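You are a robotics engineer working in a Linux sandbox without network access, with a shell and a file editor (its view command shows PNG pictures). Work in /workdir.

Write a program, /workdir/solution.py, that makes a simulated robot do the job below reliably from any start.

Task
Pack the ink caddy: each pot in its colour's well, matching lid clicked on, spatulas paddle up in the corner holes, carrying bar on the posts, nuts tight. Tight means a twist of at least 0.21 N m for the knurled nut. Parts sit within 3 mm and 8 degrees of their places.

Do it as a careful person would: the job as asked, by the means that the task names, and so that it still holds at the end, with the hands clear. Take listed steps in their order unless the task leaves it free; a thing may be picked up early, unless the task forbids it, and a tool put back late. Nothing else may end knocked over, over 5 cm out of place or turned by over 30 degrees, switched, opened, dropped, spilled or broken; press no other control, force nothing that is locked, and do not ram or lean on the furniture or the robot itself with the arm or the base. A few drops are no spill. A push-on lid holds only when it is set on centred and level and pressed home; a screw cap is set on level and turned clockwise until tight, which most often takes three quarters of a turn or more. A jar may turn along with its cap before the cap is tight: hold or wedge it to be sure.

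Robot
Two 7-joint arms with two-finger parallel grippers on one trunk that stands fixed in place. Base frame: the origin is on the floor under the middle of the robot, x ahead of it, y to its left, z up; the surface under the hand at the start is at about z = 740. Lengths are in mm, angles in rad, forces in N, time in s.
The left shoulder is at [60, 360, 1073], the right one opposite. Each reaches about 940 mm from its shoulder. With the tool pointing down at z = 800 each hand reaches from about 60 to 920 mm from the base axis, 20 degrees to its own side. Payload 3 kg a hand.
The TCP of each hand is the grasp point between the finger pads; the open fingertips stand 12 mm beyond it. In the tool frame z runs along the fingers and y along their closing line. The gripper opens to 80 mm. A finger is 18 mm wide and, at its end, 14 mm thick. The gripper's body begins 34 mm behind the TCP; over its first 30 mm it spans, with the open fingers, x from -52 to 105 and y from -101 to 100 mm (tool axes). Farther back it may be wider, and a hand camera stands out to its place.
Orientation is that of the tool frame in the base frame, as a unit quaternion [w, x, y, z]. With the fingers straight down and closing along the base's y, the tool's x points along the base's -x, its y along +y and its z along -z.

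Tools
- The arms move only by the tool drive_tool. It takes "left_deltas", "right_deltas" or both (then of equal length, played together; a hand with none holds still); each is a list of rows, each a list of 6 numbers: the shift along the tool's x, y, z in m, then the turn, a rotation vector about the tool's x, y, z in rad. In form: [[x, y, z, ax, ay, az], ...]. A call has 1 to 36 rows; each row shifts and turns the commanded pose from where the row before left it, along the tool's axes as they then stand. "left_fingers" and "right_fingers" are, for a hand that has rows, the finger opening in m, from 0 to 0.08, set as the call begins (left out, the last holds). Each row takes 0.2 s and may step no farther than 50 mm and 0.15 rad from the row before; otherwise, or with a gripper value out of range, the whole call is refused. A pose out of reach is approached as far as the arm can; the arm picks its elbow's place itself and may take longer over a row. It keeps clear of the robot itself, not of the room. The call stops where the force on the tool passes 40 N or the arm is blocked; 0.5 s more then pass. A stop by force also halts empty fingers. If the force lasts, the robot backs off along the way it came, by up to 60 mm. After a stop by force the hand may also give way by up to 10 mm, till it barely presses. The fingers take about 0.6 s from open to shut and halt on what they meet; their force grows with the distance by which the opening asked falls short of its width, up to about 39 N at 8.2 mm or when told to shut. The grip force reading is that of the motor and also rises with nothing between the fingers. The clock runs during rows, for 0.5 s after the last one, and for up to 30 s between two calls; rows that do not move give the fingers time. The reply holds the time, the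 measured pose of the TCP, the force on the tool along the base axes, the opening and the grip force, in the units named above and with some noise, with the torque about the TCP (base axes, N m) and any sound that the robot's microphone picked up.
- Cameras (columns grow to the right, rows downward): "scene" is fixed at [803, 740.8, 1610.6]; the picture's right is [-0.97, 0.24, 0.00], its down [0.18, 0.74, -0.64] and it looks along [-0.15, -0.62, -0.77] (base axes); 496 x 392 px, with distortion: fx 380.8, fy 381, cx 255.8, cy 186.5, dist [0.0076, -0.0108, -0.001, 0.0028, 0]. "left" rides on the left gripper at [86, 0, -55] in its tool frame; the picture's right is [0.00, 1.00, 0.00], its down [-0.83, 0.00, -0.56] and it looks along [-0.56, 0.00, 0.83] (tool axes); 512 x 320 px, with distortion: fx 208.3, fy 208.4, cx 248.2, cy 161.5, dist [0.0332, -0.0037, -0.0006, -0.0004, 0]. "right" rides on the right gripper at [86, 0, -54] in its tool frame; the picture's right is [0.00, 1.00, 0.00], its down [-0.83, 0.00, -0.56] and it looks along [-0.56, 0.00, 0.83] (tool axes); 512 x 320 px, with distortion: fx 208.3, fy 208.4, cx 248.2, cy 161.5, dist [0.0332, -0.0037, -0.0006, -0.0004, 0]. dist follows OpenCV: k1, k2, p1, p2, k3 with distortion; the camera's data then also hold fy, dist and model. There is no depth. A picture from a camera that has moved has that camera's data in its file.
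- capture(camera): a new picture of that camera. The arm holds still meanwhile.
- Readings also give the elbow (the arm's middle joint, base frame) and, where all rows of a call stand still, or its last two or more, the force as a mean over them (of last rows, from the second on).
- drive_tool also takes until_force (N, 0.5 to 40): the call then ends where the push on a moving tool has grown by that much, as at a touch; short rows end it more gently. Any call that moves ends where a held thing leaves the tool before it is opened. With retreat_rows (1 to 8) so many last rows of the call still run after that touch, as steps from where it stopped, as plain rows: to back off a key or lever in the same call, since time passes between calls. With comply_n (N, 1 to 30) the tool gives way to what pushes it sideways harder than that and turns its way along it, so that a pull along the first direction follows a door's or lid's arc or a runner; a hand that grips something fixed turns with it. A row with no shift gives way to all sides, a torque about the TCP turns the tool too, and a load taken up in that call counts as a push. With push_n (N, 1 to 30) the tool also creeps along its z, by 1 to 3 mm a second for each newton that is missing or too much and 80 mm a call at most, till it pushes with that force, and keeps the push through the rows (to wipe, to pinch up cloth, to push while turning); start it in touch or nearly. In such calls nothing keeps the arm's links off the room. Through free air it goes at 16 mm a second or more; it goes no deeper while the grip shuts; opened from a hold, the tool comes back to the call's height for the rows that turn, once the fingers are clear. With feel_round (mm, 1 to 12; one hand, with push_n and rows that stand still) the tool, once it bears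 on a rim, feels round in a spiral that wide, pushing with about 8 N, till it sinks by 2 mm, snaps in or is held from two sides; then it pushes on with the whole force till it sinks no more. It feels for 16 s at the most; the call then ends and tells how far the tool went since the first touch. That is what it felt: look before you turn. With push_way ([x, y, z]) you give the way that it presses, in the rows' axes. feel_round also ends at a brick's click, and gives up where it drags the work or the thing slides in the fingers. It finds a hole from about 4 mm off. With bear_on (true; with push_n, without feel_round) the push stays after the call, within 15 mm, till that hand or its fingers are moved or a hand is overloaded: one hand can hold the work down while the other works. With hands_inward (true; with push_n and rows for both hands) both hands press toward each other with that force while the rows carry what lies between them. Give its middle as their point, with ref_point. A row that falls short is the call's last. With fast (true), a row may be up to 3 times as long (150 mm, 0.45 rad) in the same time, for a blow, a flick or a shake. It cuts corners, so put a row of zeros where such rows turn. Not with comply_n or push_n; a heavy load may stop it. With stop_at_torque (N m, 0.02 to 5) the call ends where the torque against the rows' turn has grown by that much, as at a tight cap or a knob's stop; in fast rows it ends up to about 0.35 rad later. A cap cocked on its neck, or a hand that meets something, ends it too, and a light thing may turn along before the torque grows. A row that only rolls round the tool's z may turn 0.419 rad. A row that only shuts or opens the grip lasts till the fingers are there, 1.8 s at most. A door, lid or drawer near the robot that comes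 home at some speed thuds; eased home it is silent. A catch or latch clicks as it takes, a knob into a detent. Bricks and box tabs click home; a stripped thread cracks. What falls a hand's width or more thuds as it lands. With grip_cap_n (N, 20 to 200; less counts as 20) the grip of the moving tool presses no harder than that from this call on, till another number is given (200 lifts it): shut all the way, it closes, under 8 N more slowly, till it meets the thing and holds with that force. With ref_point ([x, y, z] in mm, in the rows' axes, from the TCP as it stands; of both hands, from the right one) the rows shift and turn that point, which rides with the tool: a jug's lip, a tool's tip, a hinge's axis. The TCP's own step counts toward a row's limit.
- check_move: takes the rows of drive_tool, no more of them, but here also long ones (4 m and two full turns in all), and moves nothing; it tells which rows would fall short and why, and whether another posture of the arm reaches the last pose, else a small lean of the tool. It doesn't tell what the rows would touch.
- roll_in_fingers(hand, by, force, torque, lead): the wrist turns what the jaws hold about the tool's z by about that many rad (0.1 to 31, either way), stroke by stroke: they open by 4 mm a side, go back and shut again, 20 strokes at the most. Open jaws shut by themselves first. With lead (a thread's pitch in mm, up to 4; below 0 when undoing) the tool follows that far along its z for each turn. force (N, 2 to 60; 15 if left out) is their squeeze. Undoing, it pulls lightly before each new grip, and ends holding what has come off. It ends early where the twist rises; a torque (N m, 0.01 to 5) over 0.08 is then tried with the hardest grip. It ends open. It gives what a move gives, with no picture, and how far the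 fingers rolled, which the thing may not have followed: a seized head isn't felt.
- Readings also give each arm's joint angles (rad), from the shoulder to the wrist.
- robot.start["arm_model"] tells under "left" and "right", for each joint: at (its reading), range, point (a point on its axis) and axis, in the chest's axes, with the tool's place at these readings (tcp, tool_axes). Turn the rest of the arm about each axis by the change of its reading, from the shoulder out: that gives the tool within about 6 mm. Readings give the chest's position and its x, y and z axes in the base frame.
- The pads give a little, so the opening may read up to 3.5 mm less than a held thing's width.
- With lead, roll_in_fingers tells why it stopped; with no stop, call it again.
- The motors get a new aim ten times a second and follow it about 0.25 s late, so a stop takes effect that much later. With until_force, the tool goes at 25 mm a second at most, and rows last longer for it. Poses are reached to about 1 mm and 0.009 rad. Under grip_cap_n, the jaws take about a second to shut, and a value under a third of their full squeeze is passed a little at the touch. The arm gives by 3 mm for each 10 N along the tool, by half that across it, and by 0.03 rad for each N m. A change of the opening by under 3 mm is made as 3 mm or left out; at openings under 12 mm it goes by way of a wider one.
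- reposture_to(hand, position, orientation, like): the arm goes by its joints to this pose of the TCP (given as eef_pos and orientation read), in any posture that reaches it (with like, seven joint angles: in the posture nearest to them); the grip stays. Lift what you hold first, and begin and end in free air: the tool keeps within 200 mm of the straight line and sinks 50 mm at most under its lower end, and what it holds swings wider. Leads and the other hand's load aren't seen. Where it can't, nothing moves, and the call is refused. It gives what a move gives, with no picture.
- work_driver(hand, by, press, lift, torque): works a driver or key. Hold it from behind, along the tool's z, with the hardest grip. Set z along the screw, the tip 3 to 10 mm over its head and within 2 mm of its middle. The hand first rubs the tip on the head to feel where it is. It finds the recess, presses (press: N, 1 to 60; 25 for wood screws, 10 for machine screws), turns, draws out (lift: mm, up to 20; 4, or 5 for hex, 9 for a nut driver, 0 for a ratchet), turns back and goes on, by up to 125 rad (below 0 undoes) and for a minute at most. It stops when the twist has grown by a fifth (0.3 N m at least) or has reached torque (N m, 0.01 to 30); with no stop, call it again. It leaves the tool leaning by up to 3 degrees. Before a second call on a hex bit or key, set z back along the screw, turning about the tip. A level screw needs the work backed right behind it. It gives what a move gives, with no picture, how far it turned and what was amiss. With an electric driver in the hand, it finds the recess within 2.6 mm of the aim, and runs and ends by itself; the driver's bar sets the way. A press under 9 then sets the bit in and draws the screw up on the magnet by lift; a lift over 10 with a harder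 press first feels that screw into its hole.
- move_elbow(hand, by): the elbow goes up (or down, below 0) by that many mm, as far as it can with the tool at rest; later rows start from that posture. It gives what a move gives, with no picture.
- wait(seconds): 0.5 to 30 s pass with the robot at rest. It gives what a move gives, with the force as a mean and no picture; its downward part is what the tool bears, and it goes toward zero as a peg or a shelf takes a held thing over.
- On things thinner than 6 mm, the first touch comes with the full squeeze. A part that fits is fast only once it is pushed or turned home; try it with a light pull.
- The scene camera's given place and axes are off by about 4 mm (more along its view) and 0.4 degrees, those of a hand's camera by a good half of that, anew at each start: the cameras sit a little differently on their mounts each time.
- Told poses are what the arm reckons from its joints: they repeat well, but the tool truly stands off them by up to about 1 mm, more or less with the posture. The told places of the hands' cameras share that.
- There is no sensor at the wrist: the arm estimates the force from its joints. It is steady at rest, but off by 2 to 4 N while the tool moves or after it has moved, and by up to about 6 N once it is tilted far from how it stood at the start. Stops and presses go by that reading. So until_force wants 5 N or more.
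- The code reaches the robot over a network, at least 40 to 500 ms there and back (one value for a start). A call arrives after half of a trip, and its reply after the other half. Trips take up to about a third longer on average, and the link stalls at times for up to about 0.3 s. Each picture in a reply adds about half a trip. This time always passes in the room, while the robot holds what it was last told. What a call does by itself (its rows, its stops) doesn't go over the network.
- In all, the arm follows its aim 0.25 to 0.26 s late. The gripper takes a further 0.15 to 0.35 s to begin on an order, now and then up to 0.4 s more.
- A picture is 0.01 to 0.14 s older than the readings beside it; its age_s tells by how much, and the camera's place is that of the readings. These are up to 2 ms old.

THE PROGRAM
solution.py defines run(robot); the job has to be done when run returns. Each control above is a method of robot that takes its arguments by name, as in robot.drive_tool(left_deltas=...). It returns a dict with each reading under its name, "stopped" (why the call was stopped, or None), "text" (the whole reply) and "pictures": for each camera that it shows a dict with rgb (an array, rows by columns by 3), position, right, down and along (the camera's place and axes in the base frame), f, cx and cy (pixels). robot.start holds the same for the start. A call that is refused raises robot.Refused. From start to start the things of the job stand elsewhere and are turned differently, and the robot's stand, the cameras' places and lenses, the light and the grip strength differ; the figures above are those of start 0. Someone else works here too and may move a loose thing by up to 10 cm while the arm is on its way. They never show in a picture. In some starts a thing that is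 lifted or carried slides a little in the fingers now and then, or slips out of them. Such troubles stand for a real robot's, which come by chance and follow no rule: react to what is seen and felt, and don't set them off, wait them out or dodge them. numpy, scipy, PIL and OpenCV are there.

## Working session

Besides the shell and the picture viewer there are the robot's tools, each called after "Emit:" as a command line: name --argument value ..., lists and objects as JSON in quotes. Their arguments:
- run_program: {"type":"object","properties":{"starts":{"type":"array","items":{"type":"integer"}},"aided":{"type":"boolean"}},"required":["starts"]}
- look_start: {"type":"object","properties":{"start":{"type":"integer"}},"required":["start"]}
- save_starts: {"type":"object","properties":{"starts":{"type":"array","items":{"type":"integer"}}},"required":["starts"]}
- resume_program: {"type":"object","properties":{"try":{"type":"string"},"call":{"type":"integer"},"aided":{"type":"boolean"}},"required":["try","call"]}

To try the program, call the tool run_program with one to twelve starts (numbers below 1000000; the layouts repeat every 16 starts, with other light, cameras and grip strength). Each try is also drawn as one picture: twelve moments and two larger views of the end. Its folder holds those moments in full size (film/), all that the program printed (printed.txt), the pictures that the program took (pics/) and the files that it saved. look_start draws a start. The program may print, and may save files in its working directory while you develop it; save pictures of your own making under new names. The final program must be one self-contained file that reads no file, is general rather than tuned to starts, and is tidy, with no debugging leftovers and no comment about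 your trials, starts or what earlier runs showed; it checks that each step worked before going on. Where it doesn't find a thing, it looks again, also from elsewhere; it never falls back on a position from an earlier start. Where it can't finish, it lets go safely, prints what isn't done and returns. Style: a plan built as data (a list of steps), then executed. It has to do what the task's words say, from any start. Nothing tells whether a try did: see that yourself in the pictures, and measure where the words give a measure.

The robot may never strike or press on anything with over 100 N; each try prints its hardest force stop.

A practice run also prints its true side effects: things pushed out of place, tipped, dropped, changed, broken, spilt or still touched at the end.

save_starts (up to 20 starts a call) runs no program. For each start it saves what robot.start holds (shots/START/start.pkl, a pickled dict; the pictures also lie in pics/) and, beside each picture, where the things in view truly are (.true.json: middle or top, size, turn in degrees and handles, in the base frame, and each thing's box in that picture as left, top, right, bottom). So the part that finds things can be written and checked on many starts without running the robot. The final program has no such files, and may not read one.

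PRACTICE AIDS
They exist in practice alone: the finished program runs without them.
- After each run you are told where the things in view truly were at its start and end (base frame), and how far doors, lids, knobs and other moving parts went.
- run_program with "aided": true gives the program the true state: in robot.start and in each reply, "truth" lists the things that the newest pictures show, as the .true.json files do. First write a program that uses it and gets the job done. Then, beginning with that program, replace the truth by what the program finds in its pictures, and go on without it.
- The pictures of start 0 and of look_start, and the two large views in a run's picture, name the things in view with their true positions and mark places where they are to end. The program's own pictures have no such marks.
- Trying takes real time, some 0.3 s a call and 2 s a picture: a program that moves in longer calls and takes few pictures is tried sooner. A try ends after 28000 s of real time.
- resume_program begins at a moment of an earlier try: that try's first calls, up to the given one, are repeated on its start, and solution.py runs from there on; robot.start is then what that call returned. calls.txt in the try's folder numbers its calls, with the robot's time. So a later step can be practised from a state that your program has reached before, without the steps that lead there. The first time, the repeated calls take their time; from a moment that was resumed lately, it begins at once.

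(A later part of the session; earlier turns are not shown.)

```bash
cd /workdir; ls; wc -l src/*.py; cat dev/build.sh; cat src/a_core.py
```

```text
dev
pics
runs
shots
solution.py
src
src_010
src_011
src_012
src_014
src_015
src_019
src_020
start0
view
  457 src/a_core.py
  228 src/b_arm.py
  431 src/c_sight.py
  687 src/d_job.py
 1803 total
#!/bin/bash
# build.sh [skip tuple | final] [drop chances]
cd /workdir
cat src/[a-z]_*.py > solution.py
if [ "$1" != final ]; then echo "SKIP = ${1:-()}; DROPS = ${2:-None}" >> solution.py; cat dev/hook.py >> solution.py; fi
python3 -c "exec(open('solution.py').read())" && wc -l solution.py
"""Pack the ink caddy: pots, lids, spatulas, carrying bar and nuts.

Lengths are in mm and angles in rad. A pose is a 4 x 4 matrix in the base frame. Every thing
has an edge model that is fitted to the hand cameras' pictures, before it is gripped, while it
is held over its place and after it is let go.
"""
from collections import namedtuple
from contextlib import suppress
from functools import lru_cache
from itertools import product

import cv2
import numpy as np
from scipy.ndimage import maximum_filter, minimum_filter, uniform_filter1d
from scipy.optimize import least_squares, linear_sum_assignment
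from scipy.spatial.transform import Rotation

DEG = np.pi / 180
UP = np.array([0.0, 0.0, 1.0])
inverse = np.linalg.inv
norm = np.linalg.norm


class Trouble(Exception):
    """A step did not work out."""


class Impasse(Exception):
    """It is useless or unsafe to go on."""


# ---------------------------------------------------------------- poses

def pose(at=(0, 0, 0), turn=(0, 0, 0)):
    result = np.eye(4)
    result[:3, :3] = Rotation.from_rotvec(turn).as_matrix()
    result[:3, 3] = at
    return result


def upright(x, y, z, yaw=0.0):
    return pose((x, y, z), (0, 0, yaw))


def raised(frame, height):
    return pose((0, 0, height)) @ frame


def apply(frame, points):
    return np.asarray(points) @ frame[:3, :3].T + frame[:3, 3]


def turn_of(frame):
    return Rotation.from_matrix(frame[:3, :3]).as_rotvec()


def yaw_of(frame):
    return np.arctan2(frame[1, 0] - frame[0, 1], frame[0, 0] + frame[1, 1])


def tilt_of(frame):
    return np.arccos(np.clip(frame[2, 2], -1, 1))


def apart(one, other):
    return norm(one[:2, 3] - other[:2, 3])


def wrap(angle, period=2 * np.pi):
    return (angle + period / 2) % period - period / 2


def unit(vectors):
    return vectors / (norm(vectors, axis=-1, keepdims=True) + 1e-9)


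# ---------------------------------------------------------------- shapes

Solid = namedtuple("Solid", "centre half round")


class Shape:
    """Upright boxes and cylinders with the edges that a camera sees on them."""

    def __init__(self):
        self.solids, self.bores = [], []
        self.edges = np.zeros((0, 4, 3))  # point, tangent and the normals of its two faces

    def add_edges(self, *parts):
        self.edges = np.vstack([self.edges, np.stack(np.broadcast_arrays(*parts), axis=1)])
        return self

    def ring(self, radius, z, at=(0, 0), face=1, wall=False):
        angles = np.linspace(0, 2 * np.pi, int(16 + radius), endpoint=False)
        out = np.column_stack([np.cos(angles), np.sin(angles), 0 * angles])
        return self.add_edges(radius * out + (*at, z), np.cross(UP, out), face * UP, wall * out)

    def cylinder(self, radius, low, high, at=(0, 0), rims=(-1, 1)):
        half = np.array([radius, radius, (high - low) / 2])
        self.solids.append(Solid(np.array([*at, (low + high) / 2]), half, True))
        for face in rims:
            self.ring(radius, high if face > 0 else low, at, face, wall=True)
        return self

    def bore(self, radius, floor, at=(0, 0)):
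        self.bores.append(Shape().cylinder(radius, floor, floor + 30, at))
        return self

    def prism(self, profile, half_x, spacing=8):
        """A convex profile, anticlockwise in y and z, drawn out along x."""
        across = np.array([1.0, 0, 0])
        corners = np.insert(np.array(profile, float), 0, 0, axis=1)
        sides = np.roll(corners, -1, axis=0) - corners
        normals = unit(np.cross(sides, across))

        def line(start, way, *faces):
            count = max(2, int(norm(way) / spacing))
            self.add_edges(start + (np.arange(count)[:, None] + 0.5) / count * way, unit(way), *faces)

        for corner, side, normal, before in zip(corners, sides, normals, np.roll(normals, 1, axis=0)):
            line(corner - half_x * across, 2 * half_x * across, normal, before)
            for face in (across, -across):
                line(corner + half_x * face, side, normal, face)
        return self

    def block(self, half_x, half_y, low, high, at=(0, 0)):
        half = np.array([half_x, half_y, (high - low) / 2])
        self.solids.append(Solid(np.array([*at, (low + high) / 2]), half, False))
        return self

    def box(self, half_x, half_y, height):
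        profile = [(-half_y, 0), (half_y, 0), (half_y, height), (-half_y, height)]
        return self.block(half_x, half_y, 0, height).prism(profile, half_x)

    def outline(self, eye):
        """Points and tangents of the edges seen from the eye, all in the shape's frame."""
        sight = unit(eye - self.edges[:, 0])
        facing = np.einsum("ijk,ik->ij", self.edges[:, 2:], sight).max(axis=1) > 0.05
        points, tangents = [self.edges[facing, 0]], [self.edges[facing, 1]]
        for centre, half, is_round in self.solids:
            way = (eye - centre)[:2]
            if is_round and norm(way) > 1.5 * half[0]:
                heights = np.linspace(-0.8, 0.8, 2 + int(half[2] / 2.5))[:, None] * half[2] * UP
                for side in (-1, 1):
                    angle = np.arctan2(way[1], way[0]) + side * np.arccos(half[0] / norm(way))
                    points.append(centre + heights + half * (np.cos(angle), np.sin(angle), 0))
                    tangents.append(np.tile(UP, (len(heights), 1)))
        points, tangents = np.vstack(points), np.vstack(tangents)
        seen = ~self.hides(points, eye, -0.5)
        return points[seen], tangents[seen]

    def hides(self, points, eye, grown):
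        """Whether the lines from the points to the eye pass through the shape."""
        hidden = np.zeros(len(points), bool)
        way = eye - points + 1e-7
        for centre, half, is_round in self.solids:
            start, size = points - centre, half + grown
            ends = np.sort([(-size - start) / way, (size - start) / way], axis=0)
            first, last = ends[0].max(axis=1).clip(0), ends[1].min(axis=1).clip(None, 1)
            hit = first < last
            if is_round:
                nearest = -(start * way)[:, :2].sum(axis=1) / (way[:, :2] ** 2).sum(axis=1)
                nearest = np.clip(nearest, first, last)[:, None]
                hit &= norm((start + nearest * way)[:, :2], axis=1) < size[0]
            hidden |= hit
        return hidden

    def distance(self, points):
        """Distance of points from the shape, below zero inside it."""
        result = np.full(points.shape[:-1], np.inf)
        for centre, half, is_round in self.solids:
            x, y, z = (np.abs(points[..., axis] - centre[axis]) for axis in range(3))
            sides = [np.hypot(x, y) - half[0]] if is_round else [x - half[0], y - half[1]]
            out = np.array(sides + [z - half[2]])
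            result = np.minimum(result, norm(out.clip(0), axis=0) + out.max(axis=0).clip(None, 0))
        inside = result < 0.5
        for bore in self.bores:
            result[inside] = np.maximum(result[inside], -bore.distance(points[inside]))
        return result

    def corners(self):
        """The corners of boxes round the solids."""
        return [centre + half * signs for centre, half, _ in self.solids for signs in product((-1, 1), repeat=3)]

    def top(self):
        """The edges that face upward."""
        return self.edges[self.edges[:, 2:, 2].max(axis=1) > 0.5]


TABLE_Z = 740.0
BOARD_HALF, BOARD_HEIGHT = (165.0, 450.0), 12.0
BOARD_Z = TABLE_Z + BOARD_HEIGHT
STAND_HEIGHT = 18.0
DECK, FLOOR, SHOULDER, STUD_TIP = 24.0, 6.0, 92.0, 114.0  # heights in the caddy
WELLS = [(x, y) for x in (-36.0, 44.0) for y in (-74.0, 0.0, 74.0)]
HOLES = [(x, y) for x in (-62.0, 62.0) for y in (-136.0, 136.0)]
POSTS = [(0.0, 136.0), (0.0, -136.0)]


def caddy_shape():
    shape = Shape().box(88, 155, DECK)
    for well in WELLS:
        shape.ring(31.5, DECK, well).ring(25, DECK, well).bore(25, FLOOR, well)
    for hole in HOLES:
        shape.ring(6.8, DECK, hole).bore(6.8, FLOOR, hole)
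    for post in POSTS:
        shape.cylinder(8, DECK, SHOULDER, post, rims=(1,))
        shape.cylinder(4, SHOULDER, STUD_TIP, post, rims=())
    return shape


def spatula_shape():
    profile = [(4.5, 70), (9, 82), (9, 112), (6, 116), (-6, 116), (-9, 112), (-9, 82), (-4.5, 70)]
    handle = Shape().cylinder(6, 1, 68, rims=(-1,))
    return handle.block(2, 4.5, 68, 116).block(2, 9, 82, 112).prism(profile, 2, spacing=2)


CADDY = caddy_shape()
BOARD = Shape().box(*BOARD_HALF, BOARD_HEIGHT)
POT = (Shape().cylinder(24, 1, 49.4, rims=(-1,)).ring(23.5, 50, wall=True).ring(22, 50)
       .ring(24.2, 20.3, face=0, wall=True).ring(24.2, 35.3, face=0, wall=True))
LID = Shape().cylinder(27, 0.4, 12.6).ring(24.5, 0.4, face=-1)
NUT = Shape().cylinder(14.8, 5, 16).cylinder(9, 0, 5, rims=(-1,)).ring(4.1, 16).ring(4.1, 0, face=-1)
REST = Shape().box(15, 6, 8)
STAND = Shape().cylinder(12.5, 0, STAND_HEIGHT).bore(6.8, 0)
SPATULA = spatula_shape()
BAR = Shape().box(12, 152, 11).ring(5, 11, POSTS[0]).ring(5, 11, POSTS[1])


# ---------------------------------------------------------------- pictures

def edge_field(colours):
    """The directions of a picture's edges, as vectors of the doubled angle."""
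    tone = cv2.GaussianBlur(np.log(colours + 30), (0, 0), 0.7)
    down, right = np.gradient(tone, axis=(0, 1))
    doubled = np.dstack([(right ** 2 - down ** 2).sum(axis=2), (-2 * down * right).sum(axis=2)])
    return doubled / ((down ** 2 + right ** 2).sum(axis=2, keepdims=True) + 0.002)


class View:
    """A picture with its camera; mount corrects the camera's told pose."""

    def __init__(self, picture, mount=np.eye(4)):
        self.told = pose(picture["position"])
        axes = np.column_stack([picture["right"], picture["down"], picture["along"]])
        self.told[:3, :3] = Rotation.from_matrix(axes).as_matrix()
        self.focal = np.array([picture["f"], picture.get("fy", picture["f"])])
        self.centre = np.array([picture["cx"], picture["cy"]])
        self.dist = picture.get("dist", [0] * 5)
        self.rgb = np.asarray(picture["rgb"], np.float32)
        self.free = np.zeros(self.rgb.shape[:2], np.float32)
        self.free[4:-4, 4:-4] = 1
        self.field = edge_field(self.rgb)
        self.set_mount(mount)

    def set_mount(self, mount):
        self.camera = self.told @ mount
        self.eye = self.camera[:3, 3]

    def pixels(self, points):
        local = (points - self.eye) @ self.camera[:3, :3]
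        depth = np.maximum(local[..., 2], 1e-3)
        x, y = (local[..., 0] / depth).clip(-5, 5), (local[..., 1] / depth).clip(-5, 5)
        k1, k2, p1, p2, k3 = self.dist
        r2 = np.minimum(x * x + y * y, 3)
        gain = 1 + r2 * (k1 + r2 * (k2 + r2 * k3))
        bent = [x * gain + 2 * p1 * x * y + p2 * (r2 + 2 * x * x),
                y * gain + 2 * p2 * x * y + p1 * (r2 + 2 * y * y)]
        return np.stack(bent, axis=-1) * self.focal + self.centre

    def cover(self, points, margin):
        """Marks the part of the picture that these points enclose as hidden."""
        hull = cv2.convexHull(np.round(self.pixels(points)).astype(np.int32))
        cv2.fillConvexPoly(self.free, hull, 0)
        cv2.polylines(self.free, [hull], True, 0, 2 * margin)

    @staticmethod
    def sample(image, pixels, method=cv2.INTER_LINEAR):
        grid = pixels.reshape(len(pixels), -1, 2).astype(np.float32)
        return cv2.remap(image, grid, None, method).reshape(pixels.shape[:-1] + image.shape[2:])

    def shows(self, points, others=()):
        """Which of the points are in the picture and not hidden by the other things."""
        if not len(points):
            return np.zeros(0, bool)
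        seen = self.sample(self.free, self.pixels(points)) > 0.99
        for other in others:
            back = inverse(other.pose)
            seen &= ~other.shape.hides(apply(back, points), apply(back, self.eye), other.halo)
        return seen

    def outline(self, shape, frame, others=()):
        points, tangents = shape.outline(apply(inverse(frame), self.eye))
        points, tangents = apply(frame, points), tangents @ frame[:3, :3].T
        seen = self.shows(points, others)
        return points[seen], tangents[seen]

    def strange_edges(self, known):
        """The picture's edges without those of the known things, blurred for rough searches."""
        strange = self.free.copy()
        for thing in known:
            points, tangents = self.outline(thing.shape, thing.pose, set(known) - {thing})
            dashes = self.pixels(np.stack([points - 4 * tangents, points + 4 * tangents], axis=1))
            cv2.polylines(strange, np.round(dashes).astype(np.int32), False, 0.2, 2)
        return cv2.GaussianBlur(self.field * strange[..., None], (0, 0), 1.3)

    def accord(self, field, points, tangents, shifts):
        """For each shift of the model points, how well they follow the field's edges, in sum."""
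        right, down = unit(self.pixels(points + 0.3 * tangents) - self.pixels(points)).T
        doubled = np.column_stack([down ** 2 - right ** 2, 2 * down * right])
        return np.tensordot(self.sample(field, self.pixels(points + shifts[:, None])), doubled)

    def find_edges(self, points, tangents, reach):
        """For model points: the picture's normal, how far along it an edge lies, how clear it is."""
        pixels = self.pixels(points)
        along = unit(self.pixels(points + 0.3 * tangents) - pixels)
        normal = along[:, ::-1] * (1, -1)
        steps = np.arange(-reach - 1, reach + 1.01, 0.5)
        grid = (pixels[:, None, None] + steps[:, None, None] * normal[:, None, None]
                + np.array([-1.2, 0, 1.2])[:, None] * along[:, None, None])
        patch = self.sample(self.rgb, grid, cv2.INTER_CUBIC)
        profile = patch.mean(axis=2)
        slope = norm(profile[:, 2:] - profile[:, :-2], axis=2)
        askew = norm(patch[:, 2:-2, 2] - patch[:, 2:-2, 0], axis=2) / 2.4
        before, here, after, steps = slope[:, :-2], slope[:, 1:-1], slope[:, 2:], steps[2:-2]
        contrast = (here - 1.5 * askew).clip(0) / (profile[:, 2:-2].mean(axis=2) + 40)
        clear = contrast / (contrast + 0.04) * ((here >= before) & (here > after))
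        best = np.arange(len(points)), (clear * np.exp(-0.5 * (steps / reach) ** 2)).argmax(axis=1)
        bend = np.minimum(before[best] - 2 * here[best] + after[best], -1e-6)
        offset = steps[best[1]] + 0.25 * np.clip((before[best] - after[best]) / bend, -1, 1)
        return normal, offset, clear[best]


Fit = namedtuple("Fit", "pose support count")


def fit(shape, guess, views, leeway, others=(), axes=None, reaches=(4, 3, 2, 1.5, 1.5)):
    """Moves a shape from a guess until its edges lie on the pictures' edges.

    leeway says how far it may be expected to shift along and turn about the axes.
    """
    axes = pose(guess[:3, 3]) if axes is None else axes
    leeway, change = np.array(leeway, float), np.zeros(6)
    frame, agreement = guess, np.zeros(0)
    for reach in reaches:
        rows, offsets, weights = [], [], []
        for view in views:
            points, tangents = view.outline(shape, frame, others)
            if len(points) < 6:
                continue
            normal, offset, clear = view.find_edges(points, tangents, reach)
            moved = view.pixels(points[:, None] + 0.1 * axes[:3, :3].T) - view.pixels(points)[:, None]
            slope = np.einsum("ijk,ik->ij", moved, normal) / 0.1
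            rows.append(np.hstack([slope, np.cross(apply(inverse(axes), points), slope)]) * leeway)
            offsets.append(offset)
            weights.append(clear)
        if not rows:
            return Fit(guess, 0.0, 0)
        rows, offsets, weights = np.vstack(rows), np.hstack(offsets), np.hstack(weights)
        step = np.zeros(6)
        for width in (0.7, 0.5, 0.35, 0.3):
            trust = weights / (1 + ((offsets - rows @ step) / (width * reach)) ** 2) ** 2
            step = np.linalg.solve(rows.T * trust @ rows + np.eye(6), rows.T * trust @ offsets - change)
        change += step
        frame = axes @ pose(*np.split(change * leeway, 2)) @ inverse(axes) @ guess
        agreement = weights * np.exp(-0.5 * ((offsets - rows @ step) / 0.7) ** 2)
    return Fit(frame, agreement.sum() / (len(agreement) + 4), len(agreement))


def lattice(*spans):
    """All shifts along x, y and z, each given as (how far, in what steps)."""
    ticks = [np.arange(-far, far + 0.01, step) for far, step in spans]
    return np.stack(np.meshgrid(*ticks), axis=-1).reshape(-1, 3)


def search(shape, guesses, shifts, views, others=(), count=2):
    """The shifted guesses that agree best with the pictures' edges."""
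    ranked = []
    for guess in guesses:
        total, seen = np.zeros(len(shifts)), 4
        for view in views:
            points, tangents = view.outline(shape, guess, others)
            if len(points):
                total, seen = total + view.accord(view.field, points, tangents, shifts), seen + len(points)
        ranked.append((total.max() / seen, pose(shifts[total.argmax()]) @ guess))
    return [frame for _, frame in sorted(ranked, key=lambda entry: -entry[0])[:count]]


def sweep(shape, frame, shifts, fields, count=32):
    """Roughly, how well a shape agrees with each view's field of edges at many far-flung shifts."""
    total = 0
    for view, field in fields.items():
        points, tangents = shape.outline(apply(inverse(frame), view.eye))
        some = np.linspace(0, len(points) - 1, count).astype(int)
        total += view.accord(field, apply(frame, points[some]), tangents[some] @ frame[:3, :3].T, shifts)
    return total / (count * len(fields))


class Chart:
    """Pictures laid onto level planes, to search an area for outlines."""

    def __init__(self, views, middle, half, cell=1.5):
        self.views, self.cell = views, cell
        ticks = [np.arange(m - h, m + h, cell) for m, h in zip(middle, half)]
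        self.grid = np.stack(np.meshgrid(*ticks, indexing="ij"), axis=-1)
        self.fields = {}

    def layers(self, z):
        """For each picture its colours on the plane and how much they count."""
        points = np.dstack([self.grid, np.full(self.grid.shape[:2], z)])
        for view in self.views:
            pixels = view.pixels(points)
            free = cv2.erode(view.sample(view.free, pixels), np.ones((3, 3))) > 0.99
            sharp = (view.eye[2] - z) / norm(points - view.eye, axis=2) ** 3 * view.focal.prod()
            yield view.sample(view.rgb, pixels), (free * sharp.clip(0, 1)).astype(np.float32)

    def field(self, z):
        if z not in self.fields:
            total, weight = 0, 0.02
            for colours, counts in self.layers(z):
                total = total + counts[..., None] * edge_field(colours)
                weight = weight + counts[..., None]
            self.fields[z] = (total / weight).astype(np.float32)
        return self.fields[z]

    def peaks(self, score, count, spacing):
        tops = np.argwhere(score == maximum_filter(score, 2 * int(spacing / self.cell) + 1))
        return [tuple(top) for top in tops[np.argsort(-score[tuple(tops.T)])[:count]]]

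    def ochre_spots(self, z, radius, count):
        """Places at this height that look more ochre than their surroundings."""
        total, weight = 0, 0.02
        for colours, counts in self.layers(z):
            tone = np.log(colours + 10)
            total = total + counts * (tone[..., :2].mean(axis=2) - tone[..., 2]).clip(0.2, 1.0)
            weight = weight + counts
        fine, wide = (cv2.GaussianBlur(total / weight, (0, 0), size * radius / self.cell)
                      for size in (0.4, 1.2))
        return [self.grid[top] for top in self.peaks(fine - wide, count, 15) if (fine - wide)[top] > 0.05]

    def match(self, edges, z, count=1, yaws=(0.0,), spacing=12):
        """The poses, with their feet at z, at which these edges fit best, and how well."""
        half = int(norm(edges[:, 0, :2], axis=1).max() / self.cell) + 2
        scores = np.zeros((len(yaws),) + self.grid.shape[:2], np.float32)
        for score, yaw in zip(scores, yaws):
            for height in np.unique(edges[:, 0, 2]):
                level = edges[edges[:, 0, 2] == height]
                cells = np.round(apply(upright(0, 0, 0, yaw), level[:, 0])[:, :2] / self.cell)
                angle = 2 * (np.arctan2(level[:, 1, 1], level[:, 1, 0]) + yaw)
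                for channel, wave in enumerate((np.cos, np.sin)):
                    kernel = np.zeros((2 * half + 1, 2 * half + 1), np.float32)
                    np.add.at(kernel, tuple(cells.astype(int).T + half), wave(angle) / len(edges))
                    score += cv2.filter2D(self.field(z + height)[..., channel], -1, kernel,
                                          borderType=cv2.BORDER_CONSTANT)
        best, which = scores.max(axis=0), scores.argmax(axis=0)
        return [(upright(*self.grid[top], z, yaws[which[top]]), best[top])
                for top in self.peaks(best, count, spacing)]
```

```bash
cd /workdir; cat src/b_arm.py
```

```text
# ---------------------------------------------------------------- arms

FINGERS_DOWN = np.diag([-1.0, 1.0, -1.0, 1.0])
UPPER_ARM, FOREARM = 327.0, 393.0
WRIST_NEAR, WRIST_FAR, TRUNK_X = 235.0, 712.0, 230.0
TRAVEL_Z, DRAW = BOARD_Z + 160, 28


def tool_pose(at, yaw, lean=0.0, roll=0.0):
    """The tool pointing down; a lean above zero tips its camera's side up."""
    return upright(*at, yaw) @ pose(turn=(roll, 0, 0)) @ pose(turn=(0, lean, 0)) @ FINGERS_DOWN


def heading(tool):
    return yaw_of(tool @ FINGERS_DOWN)


def lean_of(tool):
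    return tilt_of(tool @ FINGERS_DOWN)


def way_out(tool):
    """The steepest way up on which the fingers pass what stands between them."""
    return unit(UP - tool[2, 1] * tool[:3, 1])


def backed(tool, distance):
    """The tool drawn off what stands between its fingers, and from there on straight up."""
    return pose(min(distance, DRAW) * way_out(tool) + max(distance - DRAW, 0) * UP) @ tool


def slab(x_from, x_to, y_from, y_to, z):
    ticks = [np.linspace(a, b, 2 + int(abs(b - a) / 7)) for a, b in ((x_from, x_to), (y_from, y_to))]
    return np.stack(np.meshgrid(*ticks, z), axis=-1).reshape(-1, 3)


@lru_cache(64)
def finger_points(opening):
    """Points on the finger at the tool's +y."""
    levels = ((12, 9, 14), (-9, 9, 15), (-20, 10, 21), (-30, 11, 27))
    return np.vstack([slab(-x, x, opening / 2, opening / 2 + y, z) for z, x, y in levels])


def girdle(half_x, half_y, z):
    points = slab(-half_x, half_x, -half_y, half_y, z)
    return points[(np.abs(points[:, :2]) == (half_x, half_y)).any(axis=1)]


HAND_BODY = np.vstack([
    slab(-12, 12, -90, 90, -34), slab(-52, -20, -27, 27, -46), slab(72, 108, -24, 24, -50),
    slab(20, 108, -24, 24, -70), girdle(15, 99, -41), girdle(18, 101, -52), girdle(22, 101, -65),
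    girdle(26, 101, -78), girdle(31, 101, -92), girdle(36, 101, -106), girdle(36, 80, -120),
    girdle(52, 27, -62), girdle(52, 40, -80), girdle(55, 55, -100), girdle(55, 55, -135)])


def hand_points(opening):
    finger = finger_points(opening)
    return np.vstack([finger, finger * (1, -1, 1), HAND_BODY])


def presses(point):
    """Tool poses in which the shut fingers stand on a point."""
    return [tool_pose(point, yaw * DEG, lean * DEG) @ pose((9 * (lean > 0), 0, -12))
            for yaw, lean in product(range(0, 360, 15), (0, 15, 30, 45))]


class Arm:
    """One arm with its gripper and camera.

    lens is the camera's told pose on the tool; offset shifts the readings so that they agree
    with the newest picture; setbacks are tool poses that have led nowhere.
    """

    def __init__(self, robot, side):
        self.robot, self.side = robot, side
        self.outward = 1 if side == "left" else -1
        start = robot.start
        self.shoulder = np.add(start["chest position"], start["arm_model"][side]["point"][0])
        self.mount, self.lens, self.offset = np.eye(4), None, np.zeros(3)
        self.clicked = self.emptied = False
        self.read(start)
        self.goal, self.setbacks = self.tool, []
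        self.resting = tool_pose((400, 560 * self.outward, 1050), 30 * DEG * self.outward)

    def read(self, reply):
        w, x, y, z = reply[f"{self.side}_orientation"]
        turn = Rotation.from_quat([x, y, z, w]).as_rotvec()
        self.tool = pose(reply[f"{self.side}_eef_pos"] + self.offset, turn)
        self.opening, self.joints = reply[f"{self.side}_opening"], reply[f"{self.side}_joint angles"]
        self.clicked |= "snap" in reply["text"] or "click" in reply["text"]
        self.emptied |= "left the tool" in reply["text"]
        return reply

    def look(self):
        view = View(self.robot.capture(camera=self.side)["pictures"][self.side], self.mount)
        if self.lens is not None:
            change = (view.told @ inverse(self.lens) - self.tool)[:3, 3]
            self.tool, self.offset = pose(change) @ self.tool, self.offset + change
        for way in (1, -1):
            finger = finger_points(self.opening) * (1, way, 1)
            view.cover(apply(self.tool, finger), 3)
            view.cover(apply(self.tool, np.vstack([finger[-8:], finger[-8:] + (10, 0, -15)])), 6)
        return view

    def bearing(self, at):
        return np.arctan2(at[1] - self.shoulder[1], at[0] - self.shoulder[0])

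    def twist(self, tool):
        """The wrist's roll from the middle of its range."""
        return wrap(heading(tool) - self.bearing(tool[:3, 3]) + 45 * DEG * self.outward)

    def spare_reach(self, tool):
        """By how much the arm could reach farther, below zero where it can't take this pose."""
        axis = tool[:3, 2]
        flange = tool[:3, 3] - 207 * axis - self.shoulder
        wrist = flange - 88 * unit(flange - (flange @ axis) * axis)
        span = norm(wrist)
        fold = np.arccos(min((span ** 2 + FOREARM ** 2 - UPPER_ARM ** 2) / (2 * span * FOREARM), 1))
        bend = np.arctan2(-axis[2], axis[:2] @ unit(wrist[:2])) + np.arcsin(wrist[2] / span) - fold
        return min(WRIST_FAR - span, span - WRIST_NEAR, self.shoulder[0] + flange[0] - TRUNK_X,
                   3 * (150 - abs(self.twist(tool)) / DEG), 3 * (16 + bend / DEG))

    def setbacks_at(self, tool):
        return sum(apart(tool, old) < 30 and (tool * old)[:3, :3].sum() > 2.9 for old in self.setbacks)

    def between(self, start, end, fractions):
        """Poses on the straight way, with the wrist rolling the way round that it can."""
        turn = (self.twist(end) + self.bearing(end[:3, 3])
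                - self.twist(start) - self.bearing(start[:3, 3]))
        change = wrap(heading(end) - heading(start))
        change += 2 * np.pi * np.round((turn - change) / (2 * np.pi))
        leans = [turn_of(tool @ FINGERS_DOWN @ upright(0, 0, 0, -heading(tool))) for tool in (start, end)]
        return [pose(start[:3, 3] * (1 - f) + end[:3, 3] * f, leans[0] * (1 - f) + leans[1] * f)
                @ tool_pose((0, 0, 0), heading(start) + change * f) for f in fractions]

    def follow(self, path, opening=None, **options):
        """Moves through poses that lie close together; returns why it was stopped, if it was."""
        self.goal = path[-1] if path else self.tool
        moves = [inverse(a) @ b for a, b in zip([self.tool] + path, path)]
        rows = [np.round([*m[:3, 3] / 1000, *turn_of(m)], 7).tolist() for m in moves] or [[0.0] * 6]
        if opening is not None:
            options[f"{self.side}_fingers"] = float(min(opening, 80)) / 1000
        for first in range(0, len(rows), 36):
            options[f"{self.side}_deltas"] = rows[first:first + 36]
            stop = self.read(self.robot.drive_tool(**options))["stopped"]
            if stop:
                return stop
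        return None

    def drive(self, *goals, step=48.0, **options):
        """Moves straight through the goals, halting at each."""
        path = [self.tool]
        for goal in goals:
            halfway = self.between(path[-1], goal, [0.5])[0]
            turn = 2 * norm(turn_of(inverse(path[-1]) @ halfway))
            count = int(max(norm(goal[:3, 3] - path[-1][:3, 3]) / step, turn / 0.135)) + 1
            strides = np.cumsum([0.5] + [1] * (count - 1) + [0.5] if count > 1 else [1])
            path += self.between(path[-1], goal, strides / count) + [goal]
        return self.follow(path[1:-1], **options)

    def expect_no(self, stop):
        if stop:
            raise Trouble(f"the {self.side} arm was stopped: {stop}")

    def move(self, *goals, within=2.5, **options):
        """Moves through the goals and makes sure that the tool ends at the last one."""
        for _ in range(3):
            self.expect_no(self.drive(*goals, **options))
            error = inverse(self.tool) @ goals[-1]
            if norm(error[:3, 3]) < within and norm(turn_of(error)) < 0.012 * within:
                return
            goals, options = goals[-1:], {}
        if norm(error[:3, 3]) > within + 2 or norm(turn_of(error)) > 0.05:
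            raise Trouble(f"the {self.side} arm does not reach its pose")

    def travel(self, goal, height=TRAVEL_Z, within=2.5, **options):
        """Goes up to the height, across, and down to the goal with a feel for what is in the way."""
        rise, fall = height - self.tool[2, 3], height - goal[2, 3]
        over = raised(goal, max(fall, 0))
        self.move(*[raised(self.tool, rise)] * bool(rise > 1), over, within=10 if fall > 1 else within,
                  **options)
        if fall > 1:
            self.move(goal, within=within, step=10, until_force=12)

    def lower(self, depth, force=7.0, step=4.5):
        """Goes straight down; returns whether it touched something on the way."""
        return bool(self.drive(raised(self.tool, -depth), step=step, until_force=force))

    def shut(self):
        self.drive(opening=0, grip_cap_n=60)
        self.emptied = False

    def roll(self, by, **options):
        """Turns what the fingers hold; returns how far, and why that stopped early if it did."""
        reply = self.read(self.robot.roll_in_fingers(hand=self.side, by=by, **options))
        return reply["fingers rolled"], reply["stopped"] or ""

    def rise(self, height):
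        lack = height - self.tool[2, 3]
        if lack > 1:
            self.drive(backed(self.tool, min(lack, DRAW)), backed(self.tool, lack), step=30)

    def unwind(self):
        """Gives the arm its first posture again if its shoulder has wound up."""
        if abs(self.joints[2]) > 1.3:
            home = tool_pose((500, 340 * self.outward, 1120), 0)
            self.rise(TRAVEL_Z + 60)
            self.drive(home)
            with suppress(self.robot.Refused):
                self.read(self.robot.reposture_to(
                    hand=self.side, position=home[:3, 3].tolist(), orientation=[0.0, 0.0, 1.0, 0.0],
                    like=self.robot.start[f"{self.side}_joint angles"]))

    def park(self):
        if apart(self.tool, self.resting) > 20:
            self.unwind()
            self.travel(self.resting, within=10)

    def viewpoint(self, target, twist, distance):
        """A pose within reach from which the camera has the target in the middle of its view."""
        outward = (target - self.shoulder) * (1, 1, 0)
        short = max(0, norm(outward) - 720)
        sight = max(distance, 1.2 * short) * UP - short * unit(outward)
        yaw = self.bearing(target) + (twist - 45) * DEG * self.outward
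        tilt = unit(np.cross(UP, sight)) * np.arctan2(short, sight[2])
        return pose(target + sight, tilt) @ tool_pose((0, 0, 0), yaw, 6 * DEG)
```

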